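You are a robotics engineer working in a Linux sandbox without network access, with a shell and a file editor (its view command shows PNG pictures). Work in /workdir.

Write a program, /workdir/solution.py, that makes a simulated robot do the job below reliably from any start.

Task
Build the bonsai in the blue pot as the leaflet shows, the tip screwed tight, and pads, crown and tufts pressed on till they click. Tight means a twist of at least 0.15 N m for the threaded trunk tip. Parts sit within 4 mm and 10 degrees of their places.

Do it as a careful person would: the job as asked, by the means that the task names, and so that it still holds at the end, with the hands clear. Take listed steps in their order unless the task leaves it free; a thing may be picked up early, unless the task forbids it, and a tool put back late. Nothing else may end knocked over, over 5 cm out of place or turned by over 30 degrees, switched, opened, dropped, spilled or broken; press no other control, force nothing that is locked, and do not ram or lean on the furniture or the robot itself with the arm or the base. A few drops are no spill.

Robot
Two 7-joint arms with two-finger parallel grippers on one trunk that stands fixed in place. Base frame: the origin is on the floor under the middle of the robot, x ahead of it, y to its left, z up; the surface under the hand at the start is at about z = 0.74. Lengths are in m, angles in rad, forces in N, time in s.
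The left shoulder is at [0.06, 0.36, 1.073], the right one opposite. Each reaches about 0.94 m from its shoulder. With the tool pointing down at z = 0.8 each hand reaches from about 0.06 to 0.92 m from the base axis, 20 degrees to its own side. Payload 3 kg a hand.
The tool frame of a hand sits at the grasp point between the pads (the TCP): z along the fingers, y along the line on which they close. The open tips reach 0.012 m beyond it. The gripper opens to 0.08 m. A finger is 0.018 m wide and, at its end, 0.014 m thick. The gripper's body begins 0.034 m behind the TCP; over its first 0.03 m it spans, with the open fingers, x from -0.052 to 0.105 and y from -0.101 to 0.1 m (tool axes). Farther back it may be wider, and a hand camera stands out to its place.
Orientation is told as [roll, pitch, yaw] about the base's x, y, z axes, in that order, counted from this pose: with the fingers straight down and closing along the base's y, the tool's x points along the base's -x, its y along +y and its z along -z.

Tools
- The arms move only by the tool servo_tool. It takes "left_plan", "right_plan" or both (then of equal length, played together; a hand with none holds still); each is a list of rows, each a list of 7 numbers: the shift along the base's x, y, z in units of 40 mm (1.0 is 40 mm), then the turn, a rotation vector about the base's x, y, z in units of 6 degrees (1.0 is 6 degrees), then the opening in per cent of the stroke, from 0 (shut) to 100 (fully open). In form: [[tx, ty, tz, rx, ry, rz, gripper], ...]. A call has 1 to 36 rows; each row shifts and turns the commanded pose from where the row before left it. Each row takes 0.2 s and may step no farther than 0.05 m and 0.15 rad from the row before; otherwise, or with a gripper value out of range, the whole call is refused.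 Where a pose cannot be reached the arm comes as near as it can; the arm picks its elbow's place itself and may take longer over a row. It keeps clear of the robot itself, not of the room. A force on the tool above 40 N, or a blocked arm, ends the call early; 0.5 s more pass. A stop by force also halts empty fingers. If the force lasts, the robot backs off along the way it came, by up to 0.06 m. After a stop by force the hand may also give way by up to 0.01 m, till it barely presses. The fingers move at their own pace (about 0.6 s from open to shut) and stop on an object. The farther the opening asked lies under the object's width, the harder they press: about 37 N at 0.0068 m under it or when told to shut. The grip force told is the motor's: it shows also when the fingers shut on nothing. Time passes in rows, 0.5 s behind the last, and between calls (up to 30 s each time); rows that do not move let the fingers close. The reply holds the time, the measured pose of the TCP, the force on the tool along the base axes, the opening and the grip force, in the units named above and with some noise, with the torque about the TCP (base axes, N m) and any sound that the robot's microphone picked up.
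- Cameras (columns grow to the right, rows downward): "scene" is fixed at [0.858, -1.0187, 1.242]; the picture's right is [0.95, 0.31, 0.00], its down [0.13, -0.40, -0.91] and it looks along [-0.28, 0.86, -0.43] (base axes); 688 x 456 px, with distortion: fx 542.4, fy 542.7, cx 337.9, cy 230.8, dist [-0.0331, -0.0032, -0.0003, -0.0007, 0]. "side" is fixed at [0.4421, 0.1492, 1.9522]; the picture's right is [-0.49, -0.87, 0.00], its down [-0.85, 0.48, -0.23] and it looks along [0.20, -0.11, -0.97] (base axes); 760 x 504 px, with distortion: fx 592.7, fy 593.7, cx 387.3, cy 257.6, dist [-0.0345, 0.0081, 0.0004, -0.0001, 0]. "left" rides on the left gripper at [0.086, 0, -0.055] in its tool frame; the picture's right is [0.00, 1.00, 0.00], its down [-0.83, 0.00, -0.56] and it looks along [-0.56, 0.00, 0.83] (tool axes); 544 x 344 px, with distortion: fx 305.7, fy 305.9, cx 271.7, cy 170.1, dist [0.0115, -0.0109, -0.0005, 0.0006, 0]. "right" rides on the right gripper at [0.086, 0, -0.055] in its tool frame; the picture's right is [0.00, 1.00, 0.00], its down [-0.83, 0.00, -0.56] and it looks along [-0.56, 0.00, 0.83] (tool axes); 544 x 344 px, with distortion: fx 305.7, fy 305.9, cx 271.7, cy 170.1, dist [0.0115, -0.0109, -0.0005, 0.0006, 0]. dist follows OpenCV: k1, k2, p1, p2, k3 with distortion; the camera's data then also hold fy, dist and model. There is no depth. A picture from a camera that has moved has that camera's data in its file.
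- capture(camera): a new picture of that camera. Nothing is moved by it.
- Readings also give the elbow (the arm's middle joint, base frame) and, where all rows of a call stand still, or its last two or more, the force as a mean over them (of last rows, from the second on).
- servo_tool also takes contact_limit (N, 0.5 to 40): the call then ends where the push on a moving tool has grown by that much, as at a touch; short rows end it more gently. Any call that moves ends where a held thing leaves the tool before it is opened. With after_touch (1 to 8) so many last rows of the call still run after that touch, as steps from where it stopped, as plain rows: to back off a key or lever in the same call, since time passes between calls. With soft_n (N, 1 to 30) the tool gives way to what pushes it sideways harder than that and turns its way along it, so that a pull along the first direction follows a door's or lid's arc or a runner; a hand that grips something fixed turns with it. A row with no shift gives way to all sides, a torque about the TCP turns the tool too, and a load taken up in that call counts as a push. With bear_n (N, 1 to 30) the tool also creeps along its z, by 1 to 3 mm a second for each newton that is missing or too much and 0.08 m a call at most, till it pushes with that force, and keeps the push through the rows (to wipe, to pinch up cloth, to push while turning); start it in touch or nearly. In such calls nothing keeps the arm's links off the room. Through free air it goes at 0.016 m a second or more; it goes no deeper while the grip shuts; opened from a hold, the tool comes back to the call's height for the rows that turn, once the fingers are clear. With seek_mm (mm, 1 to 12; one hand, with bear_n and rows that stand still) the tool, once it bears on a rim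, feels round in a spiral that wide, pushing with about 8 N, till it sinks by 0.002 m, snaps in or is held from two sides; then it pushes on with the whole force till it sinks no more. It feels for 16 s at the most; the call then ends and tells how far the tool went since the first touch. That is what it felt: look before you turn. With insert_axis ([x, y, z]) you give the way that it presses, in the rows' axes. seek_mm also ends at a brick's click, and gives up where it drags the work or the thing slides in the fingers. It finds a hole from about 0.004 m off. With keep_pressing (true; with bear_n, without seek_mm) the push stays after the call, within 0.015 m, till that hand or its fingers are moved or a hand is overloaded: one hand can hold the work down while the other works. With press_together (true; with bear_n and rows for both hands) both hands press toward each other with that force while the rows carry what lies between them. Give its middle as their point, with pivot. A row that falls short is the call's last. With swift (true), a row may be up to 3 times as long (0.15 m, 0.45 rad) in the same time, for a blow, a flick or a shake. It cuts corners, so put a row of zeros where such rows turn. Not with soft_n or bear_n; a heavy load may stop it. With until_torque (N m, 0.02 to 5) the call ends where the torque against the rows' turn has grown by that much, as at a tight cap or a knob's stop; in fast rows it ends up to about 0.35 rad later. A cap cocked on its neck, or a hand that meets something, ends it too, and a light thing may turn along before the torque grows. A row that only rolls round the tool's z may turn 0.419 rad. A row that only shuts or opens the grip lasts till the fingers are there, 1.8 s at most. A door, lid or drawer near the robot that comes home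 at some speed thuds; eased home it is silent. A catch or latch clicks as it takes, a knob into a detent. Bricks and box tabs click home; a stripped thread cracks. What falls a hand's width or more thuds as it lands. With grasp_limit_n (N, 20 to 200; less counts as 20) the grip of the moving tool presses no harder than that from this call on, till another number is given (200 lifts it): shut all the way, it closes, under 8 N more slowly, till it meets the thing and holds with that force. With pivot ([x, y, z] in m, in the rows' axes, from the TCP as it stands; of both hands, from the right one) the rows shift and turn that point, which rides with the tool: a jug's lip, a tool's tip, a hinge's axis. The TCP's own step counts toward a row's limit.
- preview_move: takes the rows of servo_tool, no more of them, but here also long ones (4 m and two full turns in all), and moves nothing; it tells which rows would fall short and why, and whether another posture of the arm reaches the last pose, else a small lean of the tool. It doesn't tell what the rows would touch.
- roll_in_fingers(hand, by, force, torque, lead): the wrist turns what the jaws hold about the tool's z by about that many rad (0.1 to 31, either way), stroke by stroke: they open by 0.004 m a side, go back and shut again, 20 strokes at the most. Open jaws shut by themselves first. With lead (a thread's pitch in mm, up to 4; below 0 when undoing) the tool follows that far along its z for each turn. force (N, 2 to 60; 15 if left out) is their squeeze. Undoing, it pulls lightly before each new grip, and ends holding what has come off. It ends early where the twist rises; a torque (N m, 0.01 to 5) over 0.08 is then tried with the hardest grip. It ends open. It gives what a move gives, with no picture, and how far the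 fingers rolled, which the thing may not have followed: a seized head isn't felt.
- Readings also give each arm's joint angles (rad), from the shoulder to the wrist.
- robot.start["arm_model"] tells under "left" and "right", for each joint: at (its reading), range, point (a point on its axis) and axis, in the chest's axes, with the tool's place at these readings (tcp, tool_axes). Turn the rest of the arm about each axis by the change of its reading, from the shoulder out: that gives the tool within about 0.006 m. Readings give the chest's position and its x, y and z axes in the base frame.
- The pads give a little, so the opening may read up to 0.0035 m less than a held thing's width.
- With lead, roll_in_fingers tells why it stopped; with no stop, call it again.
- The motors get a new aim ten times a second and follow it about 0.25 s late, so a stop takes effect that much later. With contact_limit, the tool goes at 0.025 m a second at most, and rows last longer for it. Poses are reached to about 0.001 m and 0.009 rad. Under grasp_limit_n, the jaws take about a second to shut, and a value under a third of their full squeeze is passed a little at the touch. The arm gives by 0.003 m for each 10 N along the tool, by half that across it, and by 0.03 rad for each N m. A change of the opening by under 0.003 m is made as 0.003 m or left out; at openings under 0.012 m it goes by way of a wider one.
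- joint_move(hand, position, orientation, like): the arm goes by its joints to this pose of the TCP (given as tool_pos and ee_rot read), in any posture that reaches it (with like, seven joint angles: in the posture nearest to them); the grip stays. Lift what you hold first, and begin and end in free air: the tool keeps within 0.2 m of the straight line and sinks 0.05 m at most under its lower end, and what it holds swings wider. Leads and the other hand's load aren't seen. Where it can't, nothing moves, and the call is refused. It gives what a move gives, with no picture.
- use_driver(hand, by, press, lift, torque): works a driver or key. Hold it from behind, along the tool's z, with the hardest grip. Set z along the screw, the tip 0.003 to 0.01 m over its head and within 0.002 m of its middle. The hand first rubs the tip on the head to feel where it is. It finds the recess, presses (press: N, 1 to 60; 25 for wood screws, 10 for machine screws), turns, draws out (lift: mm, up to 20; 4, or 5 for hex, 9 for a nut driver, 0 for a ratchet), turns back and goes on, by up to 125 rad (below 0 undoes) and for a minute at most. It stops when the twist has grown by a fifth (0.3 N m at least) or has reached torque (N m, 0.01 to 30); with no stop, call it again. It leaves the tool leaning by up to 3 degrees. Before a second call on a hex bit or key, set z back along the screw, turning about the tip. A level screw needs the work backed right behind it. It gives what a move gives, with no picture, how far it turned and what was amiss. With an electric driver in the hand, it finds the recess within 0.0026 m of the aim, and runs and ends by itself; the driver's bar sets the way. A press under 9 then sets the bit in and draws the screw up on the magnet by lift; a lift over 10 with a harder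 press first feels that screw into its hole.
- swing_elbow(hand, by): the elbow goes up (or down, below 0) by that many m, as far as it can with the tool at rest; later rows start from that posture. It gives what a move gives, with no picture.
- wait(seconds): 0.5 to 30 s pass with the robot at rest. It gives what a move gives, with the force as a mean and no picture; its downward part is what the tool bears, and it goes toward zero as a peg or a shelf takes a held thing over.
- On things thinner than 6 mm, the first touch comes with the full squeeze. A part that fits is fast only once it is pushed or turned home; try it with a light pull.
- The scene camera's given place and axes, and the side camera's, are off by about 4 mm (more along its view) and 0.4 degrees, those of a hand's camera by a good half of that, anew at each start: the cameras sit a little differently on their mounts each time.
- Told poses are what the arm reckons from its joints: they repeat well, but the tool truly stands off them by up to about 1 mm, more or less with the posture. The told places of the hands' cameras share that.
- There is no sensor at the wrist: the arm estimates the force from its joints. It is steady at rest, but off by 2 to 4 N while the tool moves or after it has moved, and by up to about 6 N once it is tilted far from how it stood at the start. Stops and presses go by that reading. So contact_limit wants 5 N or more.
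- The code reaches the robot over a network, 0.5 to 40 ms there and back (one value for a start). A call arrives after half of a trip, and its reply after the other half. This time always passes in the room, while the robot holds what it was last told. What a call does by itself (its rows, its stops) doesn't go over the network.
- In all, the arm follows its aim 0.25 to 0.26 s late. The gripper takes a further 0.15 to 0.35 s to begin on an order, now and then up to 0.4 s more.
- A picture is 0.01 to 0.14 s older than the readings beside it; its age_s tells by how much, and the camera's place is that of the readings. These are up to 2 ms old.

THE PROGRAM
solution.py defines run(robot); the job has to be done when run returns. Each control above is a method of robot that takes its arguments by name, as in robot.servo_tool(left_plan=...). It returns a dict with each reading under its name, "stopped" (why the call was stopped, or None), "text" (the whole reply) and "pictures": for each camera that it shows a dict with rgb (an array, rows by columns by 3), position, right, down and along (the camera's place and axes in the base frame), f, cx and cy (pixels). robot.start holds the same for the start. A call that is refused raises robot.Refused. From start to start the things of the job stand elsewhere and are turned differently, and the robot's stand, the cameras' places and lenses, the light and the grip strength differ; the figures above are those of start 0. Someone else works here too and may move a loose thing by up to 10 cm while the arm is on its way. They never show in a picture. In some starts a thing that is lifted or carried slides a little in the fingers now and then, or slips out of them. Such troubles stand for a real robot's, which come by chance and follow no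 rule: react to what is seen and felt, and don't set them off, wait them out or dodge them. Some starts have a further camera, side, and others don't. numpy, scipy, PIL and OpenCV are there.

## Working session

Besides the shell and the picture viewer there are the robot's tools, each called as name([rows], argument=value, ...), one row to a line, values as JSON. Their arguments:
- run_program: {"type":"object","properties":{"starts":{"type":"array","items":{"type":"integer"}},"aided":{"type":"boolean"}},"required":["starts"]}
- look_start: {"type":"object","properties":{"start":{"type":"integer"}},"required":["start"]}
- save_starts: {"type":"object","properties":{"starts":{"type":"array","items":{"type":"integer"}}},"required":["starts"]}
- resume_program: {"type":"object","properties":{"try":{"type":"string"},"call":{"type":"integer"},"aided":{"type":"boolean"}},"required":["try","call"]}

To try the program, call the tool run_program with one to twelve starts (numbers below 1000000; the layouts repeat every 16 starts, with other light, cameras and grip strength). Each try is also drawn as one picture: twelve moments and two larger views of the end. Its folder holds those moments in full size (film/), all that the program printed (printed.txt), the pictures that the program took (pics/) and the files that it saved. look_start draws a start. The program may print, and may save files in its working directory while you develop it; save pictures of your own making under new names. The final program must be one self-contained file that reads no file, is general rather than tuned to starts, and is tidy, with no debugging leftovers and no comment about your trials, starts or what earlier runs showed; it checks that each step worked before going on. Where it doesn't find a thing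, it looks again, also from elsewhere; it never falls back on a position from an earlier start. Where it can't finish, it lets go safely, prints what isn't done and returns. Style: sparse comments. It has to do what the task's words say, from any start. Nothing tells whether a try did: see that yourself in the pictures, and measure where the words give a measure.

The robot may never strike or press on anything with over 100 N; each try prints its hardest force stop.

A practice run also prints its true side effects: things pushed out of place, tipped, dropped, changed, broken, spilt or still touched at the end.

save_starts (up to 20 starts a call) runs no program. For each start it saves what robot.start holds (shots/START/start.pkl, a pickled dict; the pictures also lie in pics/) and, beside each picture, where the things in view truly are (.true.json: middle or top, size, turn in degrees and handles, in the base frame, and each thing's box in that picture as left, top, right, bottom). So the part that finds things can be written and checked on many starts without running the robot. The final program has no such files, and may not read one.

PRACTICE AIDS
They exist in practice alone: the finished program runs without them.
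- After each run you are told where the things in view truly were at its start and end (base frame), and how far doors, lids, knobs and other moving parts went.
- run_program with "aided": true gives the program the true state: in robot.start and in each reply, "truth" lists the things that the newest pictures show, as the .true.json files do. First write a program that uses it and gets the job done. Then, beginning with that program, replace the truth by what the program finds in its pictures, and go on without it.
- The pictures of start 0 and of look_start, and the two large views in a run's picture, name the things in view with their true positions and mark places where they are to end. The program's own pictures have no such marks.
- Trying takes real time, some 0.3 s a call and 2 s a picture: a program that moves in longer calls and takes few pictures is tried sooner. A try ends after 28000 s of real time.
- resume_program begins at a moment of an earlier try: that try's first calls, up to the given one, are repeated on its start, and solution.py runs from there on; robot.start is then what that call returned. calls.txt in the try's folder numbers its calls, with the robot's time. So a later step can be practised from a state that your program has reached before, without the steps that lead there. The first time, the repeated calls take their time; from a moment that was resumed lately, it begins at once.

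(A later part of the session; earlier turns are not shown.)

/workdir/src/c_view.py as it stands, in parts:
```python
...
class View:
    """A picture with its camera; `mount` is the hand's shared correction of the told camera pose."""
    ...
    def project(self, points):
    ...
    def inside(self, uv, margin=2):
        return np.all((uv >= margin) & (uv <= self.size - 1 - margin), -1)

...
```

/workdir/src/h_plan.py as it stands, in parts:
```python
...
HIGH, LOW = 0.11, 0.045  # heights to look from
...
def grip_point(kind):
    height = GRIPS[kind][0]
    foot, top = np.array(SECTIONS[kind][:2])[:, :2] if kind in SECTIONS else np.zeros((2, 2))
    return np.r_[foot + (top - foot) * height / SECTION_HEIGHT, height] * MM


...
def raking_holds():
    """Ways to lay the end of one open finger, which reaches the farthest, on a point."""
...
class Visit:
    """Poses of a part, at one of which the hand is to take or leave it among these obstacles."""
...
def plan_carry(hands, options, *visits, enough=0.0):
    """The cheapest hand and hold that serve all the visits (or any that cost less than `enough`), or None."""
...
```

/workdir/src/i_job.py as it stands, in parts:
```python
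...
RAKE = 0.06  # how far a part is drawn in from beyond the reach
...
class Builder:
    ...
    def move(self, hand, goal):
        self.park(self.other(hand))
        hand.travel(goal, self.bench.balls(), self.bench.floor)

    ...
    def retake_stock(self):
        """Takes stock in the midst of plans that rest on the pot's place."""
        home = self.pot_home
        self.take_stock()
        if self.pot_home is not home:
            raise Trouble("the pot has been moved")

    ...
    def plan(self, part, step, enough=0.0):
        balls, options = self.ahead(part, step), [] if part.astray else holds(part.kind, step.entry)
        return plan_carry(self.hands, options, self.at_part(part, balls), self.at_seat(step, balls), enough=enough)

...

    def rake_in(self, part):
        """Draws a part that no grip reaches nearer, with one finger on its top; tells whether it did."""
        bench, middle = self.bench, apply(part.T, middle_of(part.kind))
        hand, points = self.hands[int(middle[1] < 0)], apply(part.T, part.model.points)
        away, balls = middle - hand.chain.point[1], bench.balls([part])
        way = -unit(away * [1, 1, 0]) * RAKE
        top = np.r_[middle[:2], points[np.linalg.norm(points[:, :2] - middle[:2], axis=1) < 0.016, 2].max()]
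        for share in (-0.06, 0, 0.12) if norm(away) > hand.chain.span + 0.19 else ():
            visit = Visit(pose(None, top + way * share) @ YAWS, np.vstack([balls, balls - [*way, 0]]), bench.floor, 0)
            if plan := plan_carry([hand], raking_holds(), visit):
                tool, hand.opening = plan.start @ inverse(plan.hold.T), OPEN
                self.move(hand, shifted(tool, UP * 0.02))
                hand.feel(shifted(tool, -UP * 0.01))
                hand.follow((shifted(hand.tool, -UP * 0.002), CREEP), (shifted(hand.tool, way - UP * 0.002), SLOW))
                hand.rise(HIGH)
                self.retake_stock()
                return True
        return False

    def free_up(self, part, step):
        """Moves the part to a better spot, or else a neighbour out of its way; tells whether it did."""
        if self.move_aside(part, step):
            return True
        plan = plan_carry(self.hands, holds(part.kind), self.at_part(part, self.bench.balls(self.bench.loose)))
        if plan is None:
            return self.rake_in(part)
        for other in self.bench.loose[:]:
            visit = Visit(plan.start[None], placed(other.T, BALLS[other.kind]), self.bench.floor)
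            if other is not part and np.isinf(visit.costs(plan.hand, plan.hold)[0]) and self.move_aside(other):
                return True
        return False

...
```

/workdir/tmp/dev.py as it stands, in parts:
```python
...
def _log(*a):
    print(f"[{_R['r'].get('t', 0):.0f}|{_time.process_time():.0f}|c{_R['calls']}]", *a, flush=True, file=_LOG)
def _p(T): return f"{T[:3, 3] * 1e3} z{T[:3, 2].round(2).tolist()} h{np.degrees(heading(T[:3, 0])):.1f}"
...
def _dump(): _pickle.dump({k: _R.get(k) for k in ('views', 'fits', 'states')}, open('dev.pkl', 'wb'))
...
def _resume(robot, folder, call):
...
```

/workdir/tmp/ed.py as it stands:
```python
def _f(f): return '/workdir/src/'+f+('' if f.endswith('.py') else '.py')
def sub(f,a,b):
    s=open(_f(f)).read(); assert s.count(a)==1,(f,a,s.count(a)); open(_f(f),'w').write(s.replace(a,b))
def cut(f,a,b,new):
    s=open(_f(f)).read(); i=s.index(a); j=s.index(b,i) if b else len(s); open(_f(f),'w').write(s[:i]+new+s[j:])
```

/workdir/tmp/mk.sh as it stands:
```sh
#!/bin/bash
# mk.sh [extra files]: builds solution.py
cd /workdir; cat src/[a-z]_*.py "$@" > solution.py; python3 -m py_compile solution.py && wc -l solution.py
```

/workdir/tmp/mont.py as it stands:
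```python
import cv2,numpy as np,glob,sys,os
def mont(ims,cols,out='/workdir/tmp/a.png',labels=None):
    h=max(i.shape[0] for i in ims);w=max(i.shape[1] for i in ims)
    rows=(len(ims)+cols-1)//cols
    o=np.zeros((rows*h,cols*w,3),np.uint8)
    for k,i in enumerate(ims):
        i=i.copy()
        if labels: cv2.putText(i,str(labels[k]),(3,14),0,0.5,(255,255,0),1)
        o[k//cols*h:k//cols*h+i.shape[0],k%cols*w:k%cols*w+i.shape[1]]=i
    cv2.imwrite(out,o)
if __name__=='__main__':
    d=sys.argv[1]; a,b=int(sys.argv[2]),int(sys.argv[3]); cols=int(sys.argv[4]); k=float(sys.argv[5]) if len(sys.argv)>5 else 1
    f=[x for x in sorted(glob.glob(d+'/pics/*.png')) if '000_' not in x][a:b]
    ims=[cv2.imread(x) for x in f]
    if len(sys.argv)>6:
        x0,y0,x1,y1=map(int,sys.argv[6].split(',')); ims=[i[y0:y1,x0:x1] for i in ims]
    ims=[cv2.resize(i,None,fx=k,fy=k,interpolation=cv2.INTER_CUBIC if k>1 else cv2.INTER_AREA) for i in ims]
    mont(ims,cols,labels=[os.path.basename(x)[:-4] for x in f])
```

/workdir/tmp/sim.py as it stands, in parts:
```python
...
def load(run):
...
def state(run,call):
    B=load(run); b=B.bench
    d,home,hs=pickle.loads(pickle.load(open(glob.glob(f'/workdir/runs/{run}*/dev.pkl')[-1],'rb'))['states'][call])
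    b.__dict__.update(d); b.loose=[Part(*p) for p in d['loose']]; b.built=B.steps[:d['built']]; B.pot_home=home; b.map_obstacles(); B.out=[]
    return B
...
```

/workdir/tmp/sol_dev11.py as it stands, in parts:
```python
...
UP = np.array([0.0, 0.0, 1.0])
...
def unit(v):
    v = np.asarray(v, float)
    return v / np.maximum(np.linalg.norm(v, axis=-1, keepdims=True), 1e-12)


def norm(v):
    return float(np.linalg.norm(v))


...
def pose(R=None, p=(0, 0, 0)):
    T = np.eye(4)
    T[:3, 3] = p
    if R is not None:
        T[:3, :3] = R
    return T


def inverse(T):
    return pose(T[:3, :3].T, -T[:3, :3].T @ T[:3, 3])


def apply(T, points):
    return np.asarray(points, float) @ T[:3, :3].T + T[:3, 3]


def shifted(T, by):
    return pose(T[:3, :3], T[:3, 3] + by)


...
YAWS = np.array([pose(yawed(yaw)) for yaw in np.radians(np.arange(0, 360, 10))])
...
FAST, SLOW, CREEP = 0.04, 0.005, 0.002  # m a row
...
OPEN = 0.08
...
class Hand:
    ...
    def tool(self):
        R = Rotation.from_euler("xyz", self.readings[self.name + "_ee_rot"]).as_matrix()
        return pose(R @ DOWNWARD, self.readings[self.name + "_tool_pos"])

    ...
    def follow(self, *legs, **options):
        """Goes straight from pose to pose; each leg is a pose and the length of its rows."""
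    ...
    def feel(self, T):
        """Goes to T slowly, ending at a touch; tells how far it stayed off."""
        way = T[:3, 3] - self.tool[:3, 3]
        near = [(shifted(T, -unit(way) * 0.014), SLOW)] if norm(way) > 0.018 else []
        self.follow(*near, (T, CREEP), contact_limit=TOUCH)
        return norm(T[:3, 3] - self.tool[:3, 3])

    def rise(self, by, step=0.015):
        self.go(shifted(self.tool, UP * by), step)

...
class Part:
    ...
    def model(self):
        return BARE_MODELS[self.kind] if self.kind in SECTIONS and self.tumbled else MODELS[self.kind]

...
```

View /workdir/tmp/a.png

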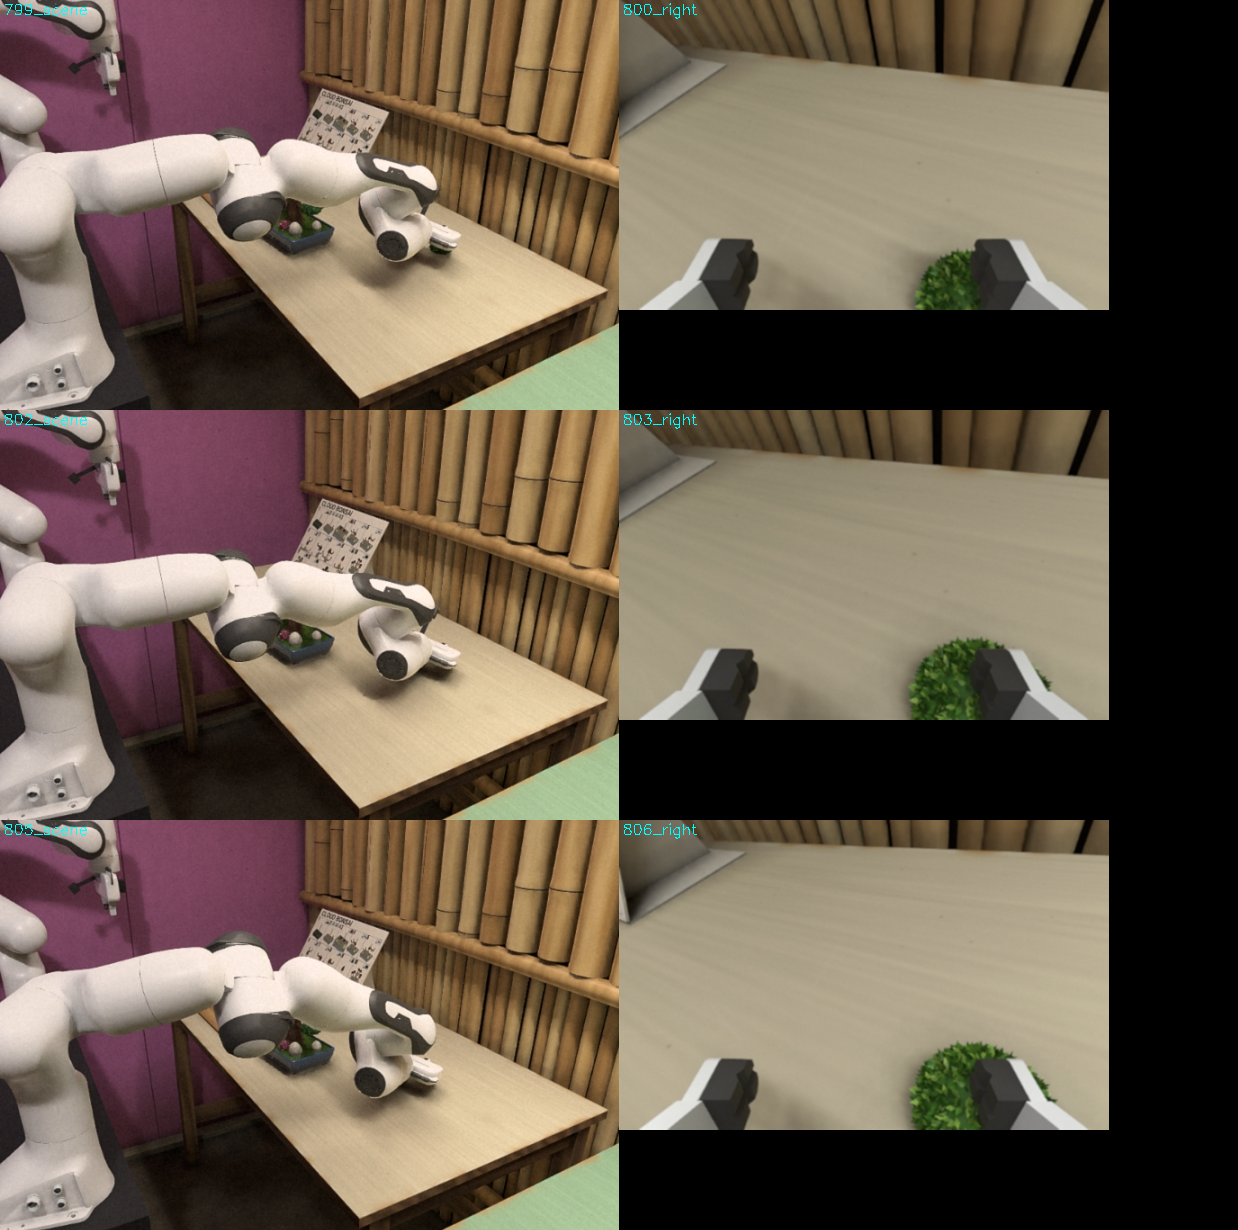

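```bash
cd /workdir/tmp && python3 - <<'EOF'
from ed import *
cut('i_job','    def rake_in(self, part):','    def free_up(self, part, step):','''    def rake_in(self, part):
        """Draws a part that no grip reaches nearer, with one finger on its top; tells whether it did."""
        bench, middle = self.bench, apply(part.T, grip_point(part.kind))
        hand, points = self.hands[int(middle[1] < 0)], apply(part.T, part.model.points)
        away, balls = middle - hand.chain.point[1], bench.balls([part])
        if norm(away) < hand.chain.span + 0.19:
            return False
        way = -unit(away * [1, 1, 0]) * RAKE
        top = np.r_[middle[:2], points[np.linalg.norm(points[:, :2] - middle[:2], axis=1) < 0.02, 2].max()]
        for share in (-0.06, 0, 0.12):
            visit = Visit(pose(None, top + way * share) @ YAWS, np.vstack([balls, balls - [*way, 0]]), bench.floor, 0)
            if plan := plan_carry([hand], raking_holds(), visit):
                tool, hand.opening = plan.start @ inverse(plan.hold.T), OPEN
                self.move(hand, shifted(tool, UP * 0.02))
                hand.feel(shifted(tool, -UP * 0.01))
                pressed = shifted(hand.tool, -UP * 0.002)
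                hand.follow((pressed, CREEP), (shifted(pressed, way), SLOW))
                hand.rise(HIGH)
                self.retake_stock()
                return True
        return False

''')
EOF
grep -n -A3 "def free_up" ../src/i_job.py | head; grep -v NOTE ../runs/060_start154/log.txt | grep -B14 -A22 "no clear way" | cut -c1-230; grep -h "travel" ../runs/060_*/log.txt ../runs/058_*/log.txt | wc -l;  grep -h "travel" ../runs/060_*/log.txt ../runs/058_*/log.txt | cut -c1-220 | head -30
```

```text
382:    def free_up(self, part, step):
383-        """Moves the part to a better spot, or else a neighbour out of its way; tells whether it did."""
384-        if self.move_aside(part, step):
385-            return True
[334|85|c161]    pot [40] [-0.4  0.4 -0.1]mm [-0.  -0.  -0.1]deg share 0.90 n522 last 0.90 n522
[336|85|c163]    held [41] [ 0.6 -0.1 -0.4]mm [ 0.   0.4 -0. ]deg share 0.98 n48 last 0.98 n48
[336|85|c163]    pot [40, 41] [0.1 0.1 0.7]mm [-0. -0. -0.]deg share 0.85 n1067 last 0.91 n547
[340|85|c166]   lowered to -1.5 (asked -2) off [ 0.5  0.2 -1.5]mm [-0.2 -0.3 -0. ]deg F [-0.3, 1.0, 4.2] w 0.0202
[342|85|c168] >> confirm 
[342|85|c169]    pot [42] [-0.4  0.2  0.1]mm [-0. -0. -0.]deg share 0.94 n560 last 0.94 n560
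[342|85|c169]    built [42] [ 0.5  0.3 -0.1]mm [-0.  0.  0.]deg share 0.93 n58 last 0.93 n58
[342|85|c169] == 3 tuft
[342|89|c169] plan tuft left cost 0.95 lean -0 w 28 at [0.  0.  7.5] drop 0 from [537.5 112.5 757.7] z[0.0, 0.0, -1.0] h130.0 to [585.5 -37.4 804. ] z[-0.0, 0.0, -1.0] h60.0
[357|89|c173]    part [43] [0.2 0.4 0. ]mm [-0. -0. -0.]deg share 1.00 n58 last 1.00 n58
[359|89|c175]    part [43, 44] [0. 0. 0.]mm [-0. -0. -0.]deg share 0.45 n129 last 0.00 n71
!!! tuft: the tuft is not where it was
[416|96|c209]     elbow 3 left [1.43, 0.73, -1.1, 2.34, -1.12, -0.32, -1.33] [1.3, 0.56, -0.76, 2.49, 0.05, -0.26, -2.48]
[416|96|c209]     travel left [-0.1 -0.2 -0.3]mm [0.1 0.2 0.3]deg ik [0.38, 0.37, -0.01, 2.26, -1.84, 0.22, -0.98] real [1.3, 0.56, -0.76, 2.49, 0.05, -0.26, -2.48]
!!! tuft: no clear way for the left arm
[430|97|c215]     elbow 3 left [-1.46, -0.97, 0.99, 2.43, 0.48, 1.68, -0.87] [-0.72, -0.52, 0.45, 2.47, 0.08, 1.51, -0.39]
[433|97|c217]     travel left [-0.8  0.7  0.1]mm [-0.1 -0.   0.1]deg ik [-0.16, 0.03, -0.0, 1.96, -0.05, 1.46, -0.14] real [-1.05, 0.05, 0.91, 1.96, -0.08, 1.46, -0.11]
[437|97|c222]     elbow 3 left [-0.98, -0.19, 0.78, 2.26, 0.24, 0.83, -0.34] [-0.98, -0.2, 0.78, 2.26, 0.24, 0.83, -0.34]
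[437|97|c222]     travel left [-1.1  0.3  0.2]mm [-0.1  0.   0.1]deg ik [-0.17, -0.14, -0.0, 2.26, 0.05, 0.81, -0.2] real [-0.98, -0.2, 0.78, 2.26, 0.24, 0.83, -0.34]
[447|98|c230]     elbow 3 left [-0.51, 0.49, 1.12, 1.65, -0.29, 1.49, 0.66] [-0.35, 0.38, 0.89, 1.66, -0.16, 1.47, 0.57]
[447|98|c230]     travel left [0.2 0.2 0.4]mm [-0.2 -0.1  0. ]deg ik [0.41, 0.26, 0.01, 1.66, 0.1, 1.46, 0.39] real [-0.35, 0.38, 0.89, 1.66, -0.16, 1.47, 0.57]
[452|98|c235]     elbow 3 left [-0.61, -0.58, 1.0, 2.29, 0.56, 1.62, 0.11] [-0.29, -0.4, 0.75, 2.3, 0.41, 1.53, 0.26]
[452|98|c235]     travel left [0.4 0.2 0.6]mm [-0.2  0.  -0.3]deg ik [0.55, -0.29, -0.0, 2.32, 0.2, 1.44, 0.49] real [-0.29, -0.4, 0.75, 2.3, 0.41, 1.53, 0.26]
[458|98|c240]     elbow 3 left [-1.09, -1.0, 0.56, 2.75, 0.49, 1.34, -0.88] [-0.75, -0.88, 0.29, 2.77, 0.24, 1.24, -0.64]
[486|104|c257]     elbow 3 left [-0.56, 0.67, 0.88, 2.09, -0.56, 0.65, -1.09] [-0.29, 0.53, 0.61, 2.12, -0.22, 0.58, -1.31]
[490|104|c260]     travel left [0.2 0.  0.7]mm [ 0.1 -0.2 -0. ]deg ik [0.38, 0.37, -0.01, 2.26, -1.84, 0.22, -0.98] real [-0.44, 0.52, 0.85, 2.3, -1.91, 0.54, -1.14]
[500|104|c265]     elbow 3 left [-0.3, 1.26, 1.09, 1.2, -0.67, 1.73, 0.72] [-0.3, 1.26, 1.09, 1.2, -0.67, 1.72, 0.72]
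[500|104|c265]     travel left [ 0.4 -0.5  0.2]mm [-0.1  0.1 -0. ]deg ik [0.32, 0.9, 0.02, 1.24, 0.17, 1.58, 0.28] real [-0.3, 1.26, 1.09, 1.2, -0.67, 1.72, 0.72]
[500|104|c266] inspect tuft [600.4 119.5 741.2] z[0.0, 0.0, 1.0] h0.0 True True 73
[500|104|c266] pot [626.1 -14.  740.9] z[-0.0, -0.0, 1.0] h-90.1 mounts [array([-0.5,  2.2,  0. ,  0.9,  2.7,  0.8, -2.3]), array([-0.8,  1.4, -2.9, -4.1, -3.4, -0.9, -1.1])]
[500|104|c266] loose 17 [('crown', 645, -218, 0), ('pad', 413, 25, 0), ('pad', 433, 135, 0), ('pad', 855, -205, 0), ('pad', 783, -110, 0), ('pad', 505, -133, 0), ('pad', 495, -338, 0), ('pad', 570, -310, 0), ('pad', 460, -225, 0),
[500|107|c266] >> shift_pot [0. 0. 0.]mm [0. 0. 0.]deg
[500|107|c266] >> make_room 
[500|111|c266] == 3 tuft
[500|116|c266] plan tuft right cost 1.16 lean -0 w 28 at [0.  0.  7.5] drop 0 from [600.4 119.5 757.7] z[0.0, 0.0, -1.0] h-90.0 to [586.  -38.  803.7] z[0.0, 0.0, -1.0] h-120.6
[519|116|c270]     elbow 3 left [0.74, -1.38, -0.84, 2.69, -0.83, 1.68, 0.41] [-0.36, -0.84, -0.05, 2.77, -0.04, 1.21, -0.38]
[526|116|c273]    part [74] [-0.1  0.8  0. ]mm [-0. -0.  0.]deg share 1.00 n41 last 1.00 n41
21
[110|19|c54]     travel left [-0.3  0.2  0.5]mm [-0.1  0.1 -0. ]deg ik [1.15, 0.42, -0.75, 2.23, -0.1, 0.05, -2.52] real [0.34, 0.32, 0.0, 2.13, -1.05, 0.22, -1.81]
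[461|88|c272]     travel left [-102.7  295.8 -226.6]mm [  18.9   -4.1 -101.8]deg ik [0.27, 0.24, 0.04, 1.9, 0.89, 0.73, 1.63] real [-0.06, 0.51, 0.01, 1.93, -0.06, 1.15, 0.15]
[463|77|c270]     travel left [ -24.5  298.9 -192.5]mm [ 23.4 -18.8 -84.1]deg ik [0.4, 0.04, 0.01, 2.12, 0.87, 0.95, 1.36] real [0.46, 0.22, -0.41, 2.32, 0.02, 0.86, 0.03]
[416|96|c209]     travel left [-0.1 -0.2 -0.3]mm [0.1 0.2 0.3]deg ik [0.38, 0.37, -0.01, 2.26, -1.84, 0.22, -0.98] real [1.3, 0.56, -0.76, 2.49, 0.05, -0.26, -2.48]
[433|97|c217]     travel left [-0.8  0.7  0.1]mm [-0.1 -0.   0.1]deg ik [-0.16, 0.03, -0.0, 1.96, -0.05, 1.46, -0.14] real [-1.05, 0.05, 0.91, 1.96, -0.08, 1.46, -0.11]
[437|97|c222]     travel left [-1.1  0.3  0.2]mm [-0.1  0.   0.1]deg ik [-0.17, -0.14, -0.0, 2.26, 0.05, 0.81, -0.2] real [-0.98, -0.2, 0.78, 2.26, 0.24, 0.83, -0.34]
[447|98|c230]     travel left [0.2 0.2 0.4]mm [-0.2 -0.1  0. ]deg ik [0.41, 0.26, 0.01, 1.66, 0.1, 1.46, 0.39] real [-0.35, 0.38, 0.89, 1.66, -0.16, 1.47, 0.57]
[452|98|c235]     travel left [0.4 0.2 0.6]mm [-0.2  0.  -0.3]deg ik [0.55, -0.29, -0.0, 2.32, 0.2, 1.44, 0.49] real [-0.29, -0.4, 0.75, 2.3, 0.41, 1.53, 0.26]
[490|104|c260]     travel left [0.2 0.  0.7]mm [ 0.1 -0.2 -0. ]deg ik [0.38, 0.37, -0.01, 2.26, -1.84, 0.22, -0.98] real [-0.44, 0.52, 0.85, 2.3, -1.91, 0.54, -1.14]
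[500|104|c265]     travel left [ 0.4 -0.5  0.2]mm [-0.1  0.1 -0. ]deg ik [0.32, 0.9, 0.02, 1.24, 0.17, 1.58, 0.28] real [-0.3, 1.26, 1.09, 1.2, -0.67, 1.72, 0.72]
[1013|116|c537]     travel right [   9.9 -224.6 -136. ]mm [  -0.3   -0.3 -104.2]deg ik [0.43, 0.38, 0.0, 1.64, 0.0, 1.12, -3.06] real [-0.06, 0.41, 0.16, 1.97, -0.1, 0.76, -1.52]
[1273|136|c685]     travel left [-153.5  487.4 -249.6]mm [ -1.4   1.4 165.8]deg ik [0.52, 0.69, -0.01, 1.11, -0.07, 1.22, -2.61] real [-0.4, 0.46, 0.18, 2.17, -0.2, 0.65, -0.32]
[146|51|c70]     travel left [0.4 0.  0.6]mm [ 0.2  0.1 -0. ]deg ik [1.41, 0.48, -0.87, 2.21, -0.1, 0.12, -2.36] real [0.33, 0.32, 0.19, 2.1, -1.13, 0.37, -1.65]
[74|6|c45]     travel left [ 0.1 -0.  -0.3]mm [ 0.1 -0.2 -0.3]deg ik [1.4, 0.36, -0.85, 2.19, -0.38, 0.22, -2.15] real [0.54, 0.26, 0.01, 2.13, -0.97, 0.38, -1.74]
[176|29|c93]     travel right [ 0.8  0.2 -0.6]mm [0.2 0.1 0.2]deg ik [1.49, 0.47, -0.96, 2.31, 0.18, 0.05, -2.64] real [0.27, 0.27, 0.17, 2.19, -1.19, 0.3, -1.62]
[97|13|c50]     travel left [ 0.1 -0.7  0.3]mm [-0.1 -0.   0.1]deg ik [1.32, 0.44, -0.79, 2.17, -0.34, 0.16, -2.16] real [0.52, 0.33, 0.02, 2.09, -1.05, 0.35, -1.67]
[1100|200|c539]     travel right [ 169.1 -436.   -48.4]mm [  0.   0. -60.]deg ik [0.74, 0.8, -0.02, 1.07, -0.18, 1.08, -2.34] real [-0.02, 0.87, 0.29, 1.08, -0.51, 1.17, -1.74]
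[1296|219|c647]     travel left [ 0.6 -0.1  0.6]mm [-0.2  0.1 -0.3]deg ik [-1.6, 0.65, 0.81, 2.27, -2.15, -0.05, -1.97] real [-1.19, 0.45, 0.41, 2.53, -0.9, -0.35, -3.07]
[73|6|c45]     travel left [0.9 0.3 0.2]mm [-0.  -0.  -0.1]deg ik [1.41, 0.34, -0.87, 2.19, -0.4, 0.24, -2.13] real [0.44, 0.24, 0.13, 2.13, -0.98, 0.41, -1.75]
[170|34|c85]     travel right [ 0.8 -0.1 -0.9]mm [0.1 0.4 0.2]deg ik [1.48, 0.46, -0.95, 2.31, 0.13, 0.05, -2.59] real [0.33, 0.26, 0.11, 2.19, -1.16, 0.29, -1.66]
[1154|187|c578]     travel right [-112.3   -5.  -137.8]mm [ -0.1   0.  -48.5]deg ik [0.45, 0.78, 0.0, 1.13, 0.0, 1.23, -1.46] real [0.39, 0.62, 0.14, 1.8, -0.12, 0.73, -0.48]
```

```bash
cd /workdir && grep -m1 "\] pot" runs/060_start163/log.txt | cut -c1-100;  grep -m1 "\] pot" runs/060_start159/log.txt | cut -c1-100; grep -m1 "\] loose" runs/060_start163/log.txt; grep -m1 "\] loose" runs/060_start159/log.txt; cat > tmp/x2.py <<'EOF'
_fo = Hand.follow
def run(robot):
    import glob
    x = robot.start['t']
    for f in ('060_start163','060_start159'):
        st=_pickle.load(open(f'/workdir/runs/{f}/dev.pkl','rb'))['states']; c=min(st)
        line=[l for l in open(f'/workdir/runs/{f}/calls.txt') if l.split()[0]==str(c)][0]
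        if abs(float(line.split()[1])-x)<3: break
    B=_resume(robot,f,c); b=B.bench
    def fo(self,*legs,**o):
        r=_fo(self,*legs,**o)
        if self.tool[0,3]>0.75 and self.tool[2,3]<0.82:
            _log('follow',_p(self.tool),r['stopped'],r[self.name+'_force']); robot.capture(camera=self.name)
        return r
    Hand.follow=fo
    try:
        far=sorted(b.loose,key=lambda p:-min(norm(p.T[:3,3]-h.chain.point[1]) for h in B.hands))
        for p in far[:4]:
            _log('rake',p.kind,_p(p.T),min(norm(p.T[:3,3]-h.chain.point[1]) for h in B.hands)); _log(B.rake_in(p),_p(p.T))
    finally: _dump()
EOF
bash tmp/mk.sh tmp/dev.py tmp/x2.py
```

```text
[79|9|c47] pot [694.9  20.4 740.8] z[0.0, 0.0, 1.0] h-90.0 mounts [array([ 0.8,  1.5, -0. ,  0.3,  1
[86|9|c52] pot [644.8  20.  740.9] z[0.0, 0.0, 1.0] h-90.0 mounts [array([-1.9,  1.4, -1.3, -1. ,  0
[79|9|c47] loose 20 [('crown', 568, -135, 0), ('pad', 620, -435, 0), ('pad', 683, -198, 0), ('pad', 878, -320, 0), ('pad', 833, -180, 0), ('pad', 505, -420, 0), ('pad', 628, -320, 0), ('pad', 500, -300, 0), ('pad', 815, -23, 0), ('tuft', 575, 80, 0), ('tuft', 468, -83, 0), ('red', 636, 291, 3), ('yellow', 638, 533, 7), ('blue', 516, 113, 11), ('white', 771, 286, 1), ('orange', 683, 182, 1), ('tip', 506, 495, 109), ('small rock', 814, -118, 0), ('large rock', 526, -1, 0), ('medium rock', 873, -16, 0)]
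[86|9|c52] loose 20 [('crown', 808, -90, 0), ('pad', 553, -453, 0), ('pad', 455, -473, 0), ('pad', 708, -413, 0), ('pad', 570, -133, 0), ('pad', 775, 72, 0), ('pad', 638, -218, 0), ('pad', 593, -308, 0), ('pad', 775, -298, 0), ('tuft', 520, 37, 0), ('tuft', 550, -210, 0), ('red', 433, 266, 2), ('yellow', 622, 423, 7), ('blue', 418, 160, 14), ('white', 898, 89, 1), ('orange', 613, 211, 1), ('tip', 672, 553, 114), ('small rock', 543, 110, 0), ('medium rock', 477, -108, 0), ('large rock', 463, -49, 0)]
2680 solution.py
```

resume_program(try="060_start163", call=47)

```text
start 163: the program ran to its end; ended at 156 s after 42 calls; force stops 0; side effects: none; picture: runs/062_start163/film.png
truly, at the start (base frame, m): glazed pot middle [0.695, 0.02, 0.839], turned -90.0 degrees; large rock middle [0.525, 0.0, 0.76], turned -59.0 degrees; medium rock middle [0.873, -0.017, 0.755], turned 90.0 degrees; small rock middle [0.813, -0.119, 0.753], turned -165.0 degrees; thickest trunk section middle [0.591, 0.277, 0.766], turned 19.0 degrees; thick trunk section middle [0.683, 0.53, 0.755], turned -11.0 degrees; medium trunk section middle [0.484, 0.104, 0.756], turned 102.0 degrees; thin trunk section middle [0.789, 0.277, 0.759], turned 161.0 degrees; thinnest trunk section middle [0.701, 0.175, 0.768], turned -14.0 degrees; blossom tuft middle [0.469, -0.082, 0.75], turned 69.0 degrees; blossom tuft middle [0.576, 0.08, 0.75], turned -85.0 degrees; foliage pad middle [0.504, -0.42, 0.75], turned -44.0 degrees; foliage pad middle [0.501, -0.3, 0.75], turned 81.0 degrees; foliage pad middle [0.629, -0.32, 0.75], turned 78.0 degrees; foliage pad middle [0.685, -0.197, 0.75], turned -66.0 degrees; foliage pad middle [0.816, -0.023, 0.75], turned -178.0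 degrees
truly, at the end (base frame, m): glazed pot middle [0.694, 0.02, 0.839], turned -90.0 degrees; large rock middle [0.525, 0.0, 0.76], turned -59.0 degrees; medium rock middle [0.847, -0.026, 0.753], turned 109.0 degrees; small rock middle [0.813, -0.119, 0.753], turned -165.0 degrees; thickest trunk section middle [0.591, 0.277, 0.766], turned 19.0 degrees; thick trunk section middle [0.683, 0.53, 0.755], turned -11.0 degrees; medium trunk section middle [0.484, 0.104, 0.756], turned 102.0 degrees; thin trunk section middle [0.789, 0.277, 0.759], turned 161.0 degrees; thinnest trunk section middle [0.701, 0.175, 0.768], turned -14.0 degrees; blossom tuft middle [0.469, -0.082, 0.75], turned 69.0 degrees; blossom tuft middle [0.576, 0.08, 0.75], turned -85.0 degrees; foliage pad middle [0.504, -0.42, 0.75], turned -44.0 degrees; foliage pad middle [0.501, -0.3, 0.75], turned 81.0 degrees; foliage pad middle [0.629, -0.32, 0.75], turned 78.0 degrees; foliage pad middle [0.685, -0.197, 0.75], turned -66.0 degrees; foliage pad middle [0.808, -0.023, 0.75], turned -177.0 degrees
```

resume_program(try="060_start159", call=52)

```text
start 159: the program ran to its end; ended at 86 s after 0 calls; force stops 0; side effects: none; picture: runs/063_start159/film.png
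truly, at the start (base frame, m): glazed pot middle [0.645, 0.02, 0.839], turned -90.0 degrees; large rock middle [0.466, -0.048, 0.76], turned -95.0 degrees; medium rock middle [0.478, -0.109, 0.755], turned 139.0 degrees; small rock middle [0.545, 0.113, 0.753], turned -102.0 degrees; thickest trunk section middle [0.475, 0.285, 0.767], turned -152.0 degrees; thick trunk section middle [0.615, 0.377, 0.764], turned -106.0 degrees; medium trunk section middle [0.451, 0.161, 0.76], turned -83.0 degrees; thin trunk section middle [0.891, 0.11, 0.759], turned -69.0 degrees; thinnest trunk section middle [0.63, 0.2, 0.768], turned -25.0 degrees; blossom tuft middle [0.521, 0.039, 0.75], turned -14.0 degrees; blossom tuft middle [0.551, -0.211, 0.75], turned -55.0 degrees; foliage pad middle [0.778, -0.3, 0.75], turned -176.0 degrees; foliage pad middle [0.638, -0.218, 0.75], turned -175.0 degrees; foliage pad middle [0.596, -0.308, 0.75], turned -149.0 degrees; foliage pad middle [0.778, 0.073, 0.75], turned 83.0 degrees; foliage pad middle [0.553, -0.455, 0.75], turned -149.0 degrees
truly, at the end (base frame, m): glazed pot middle [0.645, 0.02, 0.839], turned -90.0 degrees; large rock middle [0.466, -0.048, 0.76], turned -95.0 degrees; medium rock middle [0.478, -0.109, 0.755], turned 139.0 degrees; small rock middle [0.545, 0.113, 0.753], turned -102.0 degrees; thickest trunk section middle [0.475, 0.285, 0.767], turned -152.0 degrees; thick trunk section middle [0.615, 0.377, 0.764], turned -106.0 degrees; medium trunk section middle [0.451, 0.161, 0.76], turned -83.0 degrees; thin trunk section middle [0.891, 0.11, 0.759], turned -69.0 degrees; thinnest trunk section middle [0.63, 0.2, 0.768], turned -25.0 degrees; blossom tuft middle [0.521, 0.039, 0.75], turned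 -14.0 degrees; blossom tuft middle [0.551, -0.211, 0.75], turned -55.0 degrees; foliage pad middle [0.778, -0.3, 0.75], turned -176.0 degrees; foliage pad middle [0.638, -0.218, 0.75], turned -175.0 degrees; foliage pad middle [0.596, -0.308, 0.75], turned -149.0 degrees; foliage pad middle [0.778, 0.073, 0.75], turned 83.0 degrees; foliage pad middle [0.553, -0.455, 0.75], turned -149.0 degrees
```

```bash
cd /workdir && for r in 062_start163 063_start159; do grep -v "elbow\|loose\|\] pot" runs/$r/log.txt | cut -c1-200; done
```

```text
[79|1|c47] rake medium rock [873.1 -15.8 741. ] z[0.0, 0.0, 1.0] h-0.0 0.9431928668848027
[93|1|c50] follow [822.4 -15.6 813.4] z[0.05, 0.87, -0.49] h60.8 None [-0.4, -0.3, 4.6]
[95|1|c51] follow [823.2 -15.5 795. ] z[0.06, 0.87, -0.49] h61.9 stopped in row 9 (right hand): the force on the tool changed by as much as was asked; the commanded pose now lies on the row's line, as
[99|1|c52] follow [767.9 -39.3 792.6] z[0.06, 0.87, -0.49] h60.8 None [0.7, 0.0, 4.0]
[156|9|c86] inspect medium rock [ 438.  -617.6  755. ] z[0.01, 0.97, -0.24] h-86.6 False True 15
[156|9|c86] True [873.1 -15.8 741. ] z[0.0, 0.0, 1.0] h-0.0
[156|9|c86] rake pad [810.  -22.5 740.8] z[0.0, 0.0, 1.0] h0.0 0.8868583142123344
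[156|9|c86] False [810.  -22.5 740.8] z[0.0, 0.0, 1.0] h0.0
[156|9|c86] rake pad [ 877.5 -322.5  740.8] z[0.0, 0.0, 1.0] h0.0 0.8830347781868823
[156|9|c86] False [ 877.5 -322.5  740.8] z[0.0, 0.0, 1.0] h0.0
[156|9|c86] rake pad [ 832.5 -180.   740.8] z[0.0, 0.0, 1.0] h0.0 0.8597858276847504
[156|9|c86] False [ 832.5 -180.   740.8] z[0.0, 0.0, 1.0] h0.0
[86|1|c52] rake white [898.4  88.7 740. ] z[-0.02, -0.01, 1.0] h-68.2 0.9417581422794409
[86|1|c52] False [898.4  88.7 740. ] z[-0.02, -0.01, 1.0] h-68.2
[86|1|c52] rake crown [807.5 -90.  740.9] z[0.0, 0.0, 1.0] h0.0 0.8613272853101231
[86|1|c52] False [807.5 -90.  740.9] z[0.0, 0.0, 1.0] h0.0
[86|1|c52] rake pad [775.   72.5 740.9] z[0.0, 0.0, 1.0] h0.0 0.8389164089584424
[86|1|c52] False [775.   72.5 740.9] z[0.0, 0.0, 1.0] h0.0
[86|1|c52] rake pad [ 775.  -297.5  740.9] z[0.0, 0.0, 1.0] h0.0 0.7907686339377116
[86|1|c52] False [ 775.  -297.5  740.9] z[0.0, 0.0, 1.0] h0.0
```

```bash
cd /workdir && sed -n 1,60p src/f_find.py; echo ...; sed -n 268,330p src/f_find.py; cat tmp/r1.py | head -40; ls runs/062_start163/pics | grep png | tr '\n' ' '
```

```text
# ---------------------------------------------------------------- finding things on the table

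CELL = 0.0025
TABLE_HEIGHT, BOARD_HEIGHT = 0.74, 0.009
TIP_LEAN, ROCK_LEAN = np.radians([112, 105])  # lying, they rest on their tapers


class Grid:
    """A patch of the table seen from above."""

    def __init__(self, low, high):
        self.low = np.array(low, float)
        self.xy = np.stack(np.meshgrid(*(np.arange(a, b, CELL) for a, b in zip(low, high)), indexing="ij"), -1)

    def at(self, z):
        return np.dstack([self.xy, np.full(self.xy.shape[:2], z)])

    def fuse(self, views, hidden, z, *names):
        """The named colours at height z, averaged over the views; near, steep views count most."""
        points = self.at(z)
        total, weights = np.zeros((len(names), *points.shape[:2])), np.full(points.shape[:2], 1e-6)
        for view, mask in zip(views, hidden):
            uv, way = view.project(points), view.camera[:3, 3] - points
            weight = view.inside(uv) * (1 - view.sample(uv, np.float32(mask)))
            weight = weight * (0.3 * way[..., 2] / (way ** 2).sum(-1)) ** 3
            for layer, name in zip(total, names):
                layer += weight * view.sample(uv, view.layer(name))
            weights += weight
        return total / weights

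    def peaks(self, score, least, apart):
        """The cells of a score's peaks, the highest first."""
        score, found = score.copy(), []
        while score.max() > least and len(found) < 16:
            best = np.unravel_index(score.argmax(), score.shape)
            found.append(best)
            score[np.linalg.norm(self.xy - self.xy[best], axis=-1) < apart] = 0
        return found


def disc_mean(image, radius):
    n = int(radius / CELL) + 1
    kernel = ramp(np.hypot(*np.mgrid[-n:n + 1, -n:n + 1]), radius / CELL + 0.5, radius / CELL - 0.5)
    return cv2.filter2D(image, -1, kernel / kernel.sum())


def largest_patch(mask):
    _, labels, stats, _ = cv2.connectedComponentsWithStats(np.uint8(mask))
    return labels == 1 + stats[1:, cv2.CC_STAT_AREA].argmax() if mask.any() else mask


def inner_hull(mask):
    """The convex hull of a mask's largest patch, less a narrow border."""
    hull = np.zeros(mask.shape, np.uint8)
    cv2.fillConvexPoly(hull, cv2.convexHull(np.int32(np.argwhere(largest_patch(mask))[:, ::-1])), 1)
    return cv2.erode(hull, np.ones((7, 7), np.uint8), borderValue=0)


...
        return [0, 0.25, 0.5] if self.tumbled else [0]


def find_parts(grid, views, hidden, floor_at, wanted, known=()):
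    """The loose parts of the wanted kinds; the known ones help to tell the rocks apart."""
    floor = floor_at(grid.low)
    leaf, lime, tuft, stone, bark, *ground = grid.fuse(views, hidden, floor + 0.014,
                                                       "leaf", "lime", "tuft", "stone", "bark", "table", "board")
    tuft = tuft * (disc_mean(np.maximum(*ground), 0.035) > 0.25)
    bark = bark * inner_hull(disc_mean(np.maximum(*ground), 0.005) > 0.6)

    def fit_at(cell, kind, ways=((0, 0),), spread=doubt(0.004, 0.0005, 0.01, 0.001)):
        xy = grid.xy[cell]
        return fit_best(MODELS[kind], [resting(kind, xy, floor_at(xy), *way) for way in ways],
                        *best_views(views, hidden, np.r_[xy, floor]), spread, (6, 5, 3, 2))

    blobs = [(("crown", "pad") if disc_mean(lime, 0.018)[cell] > 0.55 else ("pad", "crown"), cell)
             for cell in grid.peaks(disc_mean(leaf, 0.022), 0.4, 0.04)]
    blobs += [(("tuft",), cell) for cell in grid.peaks(disc_mean(tuft, 0.012) - disc_mean(tuft, 0.035), 0.35, 0.025)]
    parts = []
    for kinds, cell in blobs:
        if fit_at(cell, kinds[0]).share() > 0.85:
            parts.append(Part(kinds[0], resting(kinds[0], grid.xy[cell], floor_at(grid.xy[cell]))))
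            continue
        fits = {kind: fit_at(cell, kind, postures(kind)) for kind in kinds}
        kind = max(kinds, key=lambda kind: fits[kind].share() + 0.15 * (kind == kinds[0]))
        if fits[kind].share() > 0.55:
            parts.append(Part(kind, fits[kind].T, sure=False))

    def unclaimed(colour, radius, least):
        taken = np.vstack([[9, 9, 9, 0]] + [placed(part.T, BALLS[part.kind]) for part in parts])
        cells = grid.peaks(disc_mean(colour, radius) - disc_mean(colour, 0.035), least, 0.025)
        return [cell for cell in cells if np.linalg.norm(taken[:, :2] - grid.xy[cell], axis=1).min() > 0.007]

    names, doubtful = [name for name in SECTIONS if name in wanted], {}
    for name, colour in zip(names, grid.fuse(views, hidden, floor + 0.03, *names)):
        score = disc_mean(colour, SECTIONS[name][2] * MM) * ramp(disc_mean(bark, 0.03), 0.02, 0.1)
        fits = [Fit(None)]
        for cell in grid.peaks(score - disc_mean(colour, 0.03), 0.15, 0.03)[:3]:
            disc = np.r_[grid.xy[cell], floor_at(grid.xy[cell]) + SECTION_HEIGHT * MM]
            near = best_views(views, hidden, disc)
            starts = section_starts(name, disc, *near, floor)
            fits.append(fit_best(MODELS[name], starts, *near, doubt(0.005, 0.005, 0.2, 0.1)))
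        fit = max(fits, key=Fit.share)
        if fit.share() > 0.6:
            parts.append(Part(name, fit.T))
        else:
            doubtful[name] = fit
    for name, fit in doubtful.items():
        places = [np.r_[grid.xy[cell], floor_at(grid.xy[cell])] for cell in unclaimed(bark, 0.011, 0.25)[:4]]
        fits = [fit_lying(name, place[:2], *best_views(views, hidden, place), place[2]) for place in places]
        fit = max([fit] + [other for other in fits if other.share() > 0.65], key=Fit.share)
        if fit.share() > 0.45:
            parts.append(Part(name, fit.T))

    if "tip" in wanted:
        fits = [fit_at(cell, "tip", postures("tip"), doubt(0.004, 0.002, 0.1, 0.3))
                for cell in unclaimed(bark, 0.011, 0.25)[:4]]
        parts += [Part("tip", grounded("tip", fit.T, floor_at(fit.T[:2, 3])))
                  for fit in sorted(fits, key=Fit.share)[-1:] if fit.share() > 0.45]

    rocks, cells = [kind for kind in HOLLOWS if kind in wanted], unclaimed(stone, 0.009, 0.25)[:6]
    if rocks and cells:
# regression of find_parts on the first surveys: r1.py out.pkl runs...
from sim import *
import time
def first(run):
    D=pickle.load(open(run+'/dev.pkl','rb')); V=D['views']; P=pics(os.path.basename(run)); P=P[len(P)-len(V):]
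    call=min(D['states']); d,home,hs=pickle.loads(D['states'][call])
    b=Bench(); b.__dict__.update(d); ref=[Part(*p) for p in d['loose']]; b.loose=[]; b.built=[]
    out=[]
    for n in range(1,13):
        h,meta,m,gn,*rest=V[n]; meta=dict(meta); meta['rgb']=cv2.imread(P[n-1])[:,:,::-1]; k=int(h=='right')
        v=View(meta,hs[k][0],hs[k][1],*rest); v.n=n; out.append(v)
    return b,ref,out
if __name__=='__main__':
  for pat in sys.argv[1:]:
    for run in sorted(glob.glob(f'/workdir/runs/{pat}')):
        try: b,ref,V=first(run)
        except Exception as e: print(run,'skip',repr(e)); continue
        t=time.time(); b.find_parts(V,Counter(s.kind for s in leaflet_steps())); bad=[]
        for p in ref:
            q=min(b.parts(p.kind),key=lambda q:norm(q.T[:3,3]-p.T[:3,3]),default=None)
            if q is None: bad.append(('missing',p.kind)); continue
            d=difference(q.T,p.T); dz=np.degrees(np.arccos(np.clip(q.T[:3,2]@p.T[:3,2],-1,1)))
            if norm(d[:3])>.004 or dz>8 or (p.kind in SECTIONS and abs(d[5])>.08): bad.append((p.kind,(d[:3]*1e3).round(),round(dz)))
        print(os.path.basename(run),len(ref),len(b.loose),bad,f'{time.time()-t:.0f}s',flush=True)
059_left.png 065_right.png 067_right.png 070_right.png 075_left.png 077_left.png 080_left.png 082_left.png 084_left.png 087_left.png 090_right.png 093_right.png 095_right.png 097_right.png 099_right.png 102_right.png 105_right.png 108_right.png 111_right.png 
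```

```bash
cd /workdir && sed -n 328,360p src/f_find.py; grep -n -A45 "^COLOURS\|def layer" src/c_view.py | sed -n 1,75p; cd tmp; cat > w3.py <<'EOF'
from sim import *
from mont import mont
np.set_printoptions(precision=3,suppress=True,linewidth=200)
run='/workdir/runs/062_start163'
D=pickle.load(open(run+'/dev.pkl','rb')); V=D['views']; P=sorted(glob.glob(run+'/pics/*.png'))[4:]
B=state('060_start163',47); b=B.bench
out=[]
for n in range(1,16):
    h,meta,m,gn,*rest=V[n]; meta=dict(meta); meta['rgb']=cv2.imread(P[n-1])[:,:,::-1]
    v=View(meta,m,V[6 if h=='left' else 12][3] if n<0 else gn,*rest); v.n=n; out.append(v)
if __name__=='__main__':
  ims=[]
  for pt in ([.847,-.026,.753],[.438,-.6176,.755]):
    for v in out:
        uv=v.project(np.array(pt))
        if v.inside(uv,5):
            u,w=np.int32(uv); im=cv2.copyMakeBorder(cv2.imread(P[v.n-1]),50,50,50,50,0)[w:w+100,u:u+100]
            im=cv2.resize(im,None,fx=2.2,fy=2.2,interpolation=cv2.INTER_CUBIC); cv2.putText(im,str(v.n),(3,14),0,.5,(255,255,0)); ims.append(im)
  mont(ims,6)
EOF
python3 w3.py
```

```text
    rocks, cells = [kind for kind in HOLLOWS if kind in wanted], unclaimed(stone, 0.009, 0.25)[:6]
    if rocks and cells:
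        fits = [[fit_at(cell, kind) for kind in rocks] for cell in cells]
        radii = np.sqrt([disc_mean(stone, 0.022)[cell] for cell in cells]) * 23
        merit = np.array([[fit.share() for fit in row] for row in fits]) - 2 * np.abs(
            np.log(radii[:, None] / [HOLLOWS[kind][2] for kind in rocks]))
        merit += [[any(part.kind == kind and norm(part.T[:2, 3] - grid.xy[cell]) < 0.01 for part in known)
                   for kind in rocks] for cell in cells]
        parts += [Part(rocks[k], fits[i][k].T) for i, k in zip(*linear_sum_assignment(-merit)) if merit[i, k] > 0]
    return parts
25:COLOURS = {
26-    "table": lambda view, r, b, v: ramp(abs(r), 0.2, 0.12) * ramp(abs(b - 0.06), 0.26, 0.18) * ramp(v, 0.5, 0.65),
27-    "board": lambda view, r, b, v: ramp(abs(r - 0.2), 0.2, 0.14) * ramp(abs(b + 0.4), 0.28, 0.22) * ramp(v, 0.5, 0.65),
28-    "rim": lambda view, r, b, v: ramp(b - r, 0.15, 0.4) * ramp(r, 0, -0.1),
29-    "leaf": lambda view, r, b, v: ramp(r, -0.12, -0.26) * ramp(b, 0, -0.12),
30-    "lime": lambda view, r, b, v: ramp(r, -0.12, -0.26) * ramp(b - r, -0.05, -0.3),
31-    "pad": lambda view, r, b, v: view.layer("leaf") * (1 - view.layer("lime")),
32-    "crown": lambda view, r, b, v: view.layer("lime") * ramp(speckle(v), 0.02, 0.05),
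33-    "tuft": lambda view, r, b, v: ramp(r, 0.22, 0.38) * ramp(b, 0.16, 0.27),
34-    "dark bark": lambda view, r, b, v: ramp(v, 0.68, 0.48) * ramp(r - b, 0.05, 0.17) * ramp(r, 0, 0.1),
35-    "lit bark": lambda view, r, b, v: ramp(v, 0.98, 0.88) * ramp(abs(b + 0.1), 0.16, 0.1) * ramp(r, 0.13, 0.19),
36-    "bark": lambda view, r, b, v: np.maximum(view.layer("dark bark"), view.layer("lit bark")),
37-    "red": lambda view, r, b, v: ramp(r, 0.6, 0.8) * ramp(abs(b), 0.27, 0.17) * ramp(v, 0.35, 0.5),
38-    "yellow": lambda view, r, b, v: ramp(b, -0.55, -0.75) * ramp(abs(r - 0.05), 0.25, 0.15) * ramp(v, 0.45, 0.6),
39-    "blue": lambda view, r, b, v: ramp(b, 0.3, 0.48) * ramp(r, -0.15, -0.28) * ramp(v, 0.4, 0.55),
40-    "orange": lambda view, r, b, v: ramp(r, 0.33, 0.48) * ramp(b, -0.25, -0.42) * ramp(v, 0.45, 0.6),
41-    "white": lambda view, r, b, v: ramp(abs(r + 0.02), 0.18, 0.1) * ramp(b, -0.02, 0.06) * ramp(v, 0.6, 0.9),
42-    "stone": lambda view, r, b, v: stone_colour(r, b, v),
43-}
44-
45-
46-class View:
47-    """A picture with its camera; `mount` is the hand's shared correction of the told camera pose."""
48-
49-    def __init__(self, picture, mount, gain, tool, width, load=None):
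50-        self.rgb = cv2.GaussianBlur(np.asarray(picture["rgb"], np.float32), (0, 0), 0.6)
51-        self.size = np.array(self.rgb.shape[1::-1])
52-        axes = np.array([picture[k] for k in ("right", "down", "along")], float).T
53-        self.told = pose(Rotation.from_matrix(axes).as_matrix(), picture["position"])
54-        self.told_focal = np.array([picture["f"], picture.get("fy", picture["f"])], float)
55-        self.centre = np.array([picture["cx"], picture["cy"]], float)
56-        self.dist = np.array(picture.get("dist", np.zeros(5)), float)
57-        self.mount, self.gain, self.tool, self.width, self.load = mount, gain, tool, width, load
58-        self.layers = {}
59-
60-    @property
61-    def camera(self):
62-        return self.told @ nudged(np.eye(4), self.mount[:6])
63-
64-    @property
65-    def focal(self):
66-        return self.told_focal * (1 + self.mount[6])
67-
68-    def local(self, points):
69-        camera = self.camera
70-        return (np.asarray(points, float) - camera[:3, 3]) @ camera[:3, :3]
--
108:    def layer(self, name):
109-        """How well each pixel has the named colour, from 0 to 1."""
110-        if name not in self.layers:
111-            self.layers[name] = COLOURS[name](self, *self.colour)
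112-        return self.layers[name]
113-
114-    def mask(self, bodies=()):
115-        """The pixels behind the hand's own fingers, what they hold, and the given convex bodies."""
116-        bodies = [*bodies, *(apply(self.tool, piece) for piece in finger_pieces(self.width))]
117-        if self.load is not None:
118-            kind, hold = self.load
119-            bodies += MODELS[kind].bodies(self.tool @ hold)
120-        mask = np.zeros(self.rgb.shape[:2], np.uint8)
121-        for body in bodies:
122-            self.paint(mask, body, 1)
123-        return cv2.dilate(mask, np.ones((9, 9), np.uint8)) > 0
124-
125-    def from_tool(self):
126-        """The same picture in the tool's frame, with the load unmasked."""
127-        view = copy(self)
128-        view.told, view.tool, view.load = inverse(self.tool) @ self.told, np.eye(4), None
129-        return view
130-
131-
132-def outline(view, model, T, hidden=None, spacing=2.5):
133-    """Visible contour samples of a model: (corner a, corner b, blend, image normal, material)."""
134-    world = apply(T, model.points)
135-    uv = view.project(world)
```

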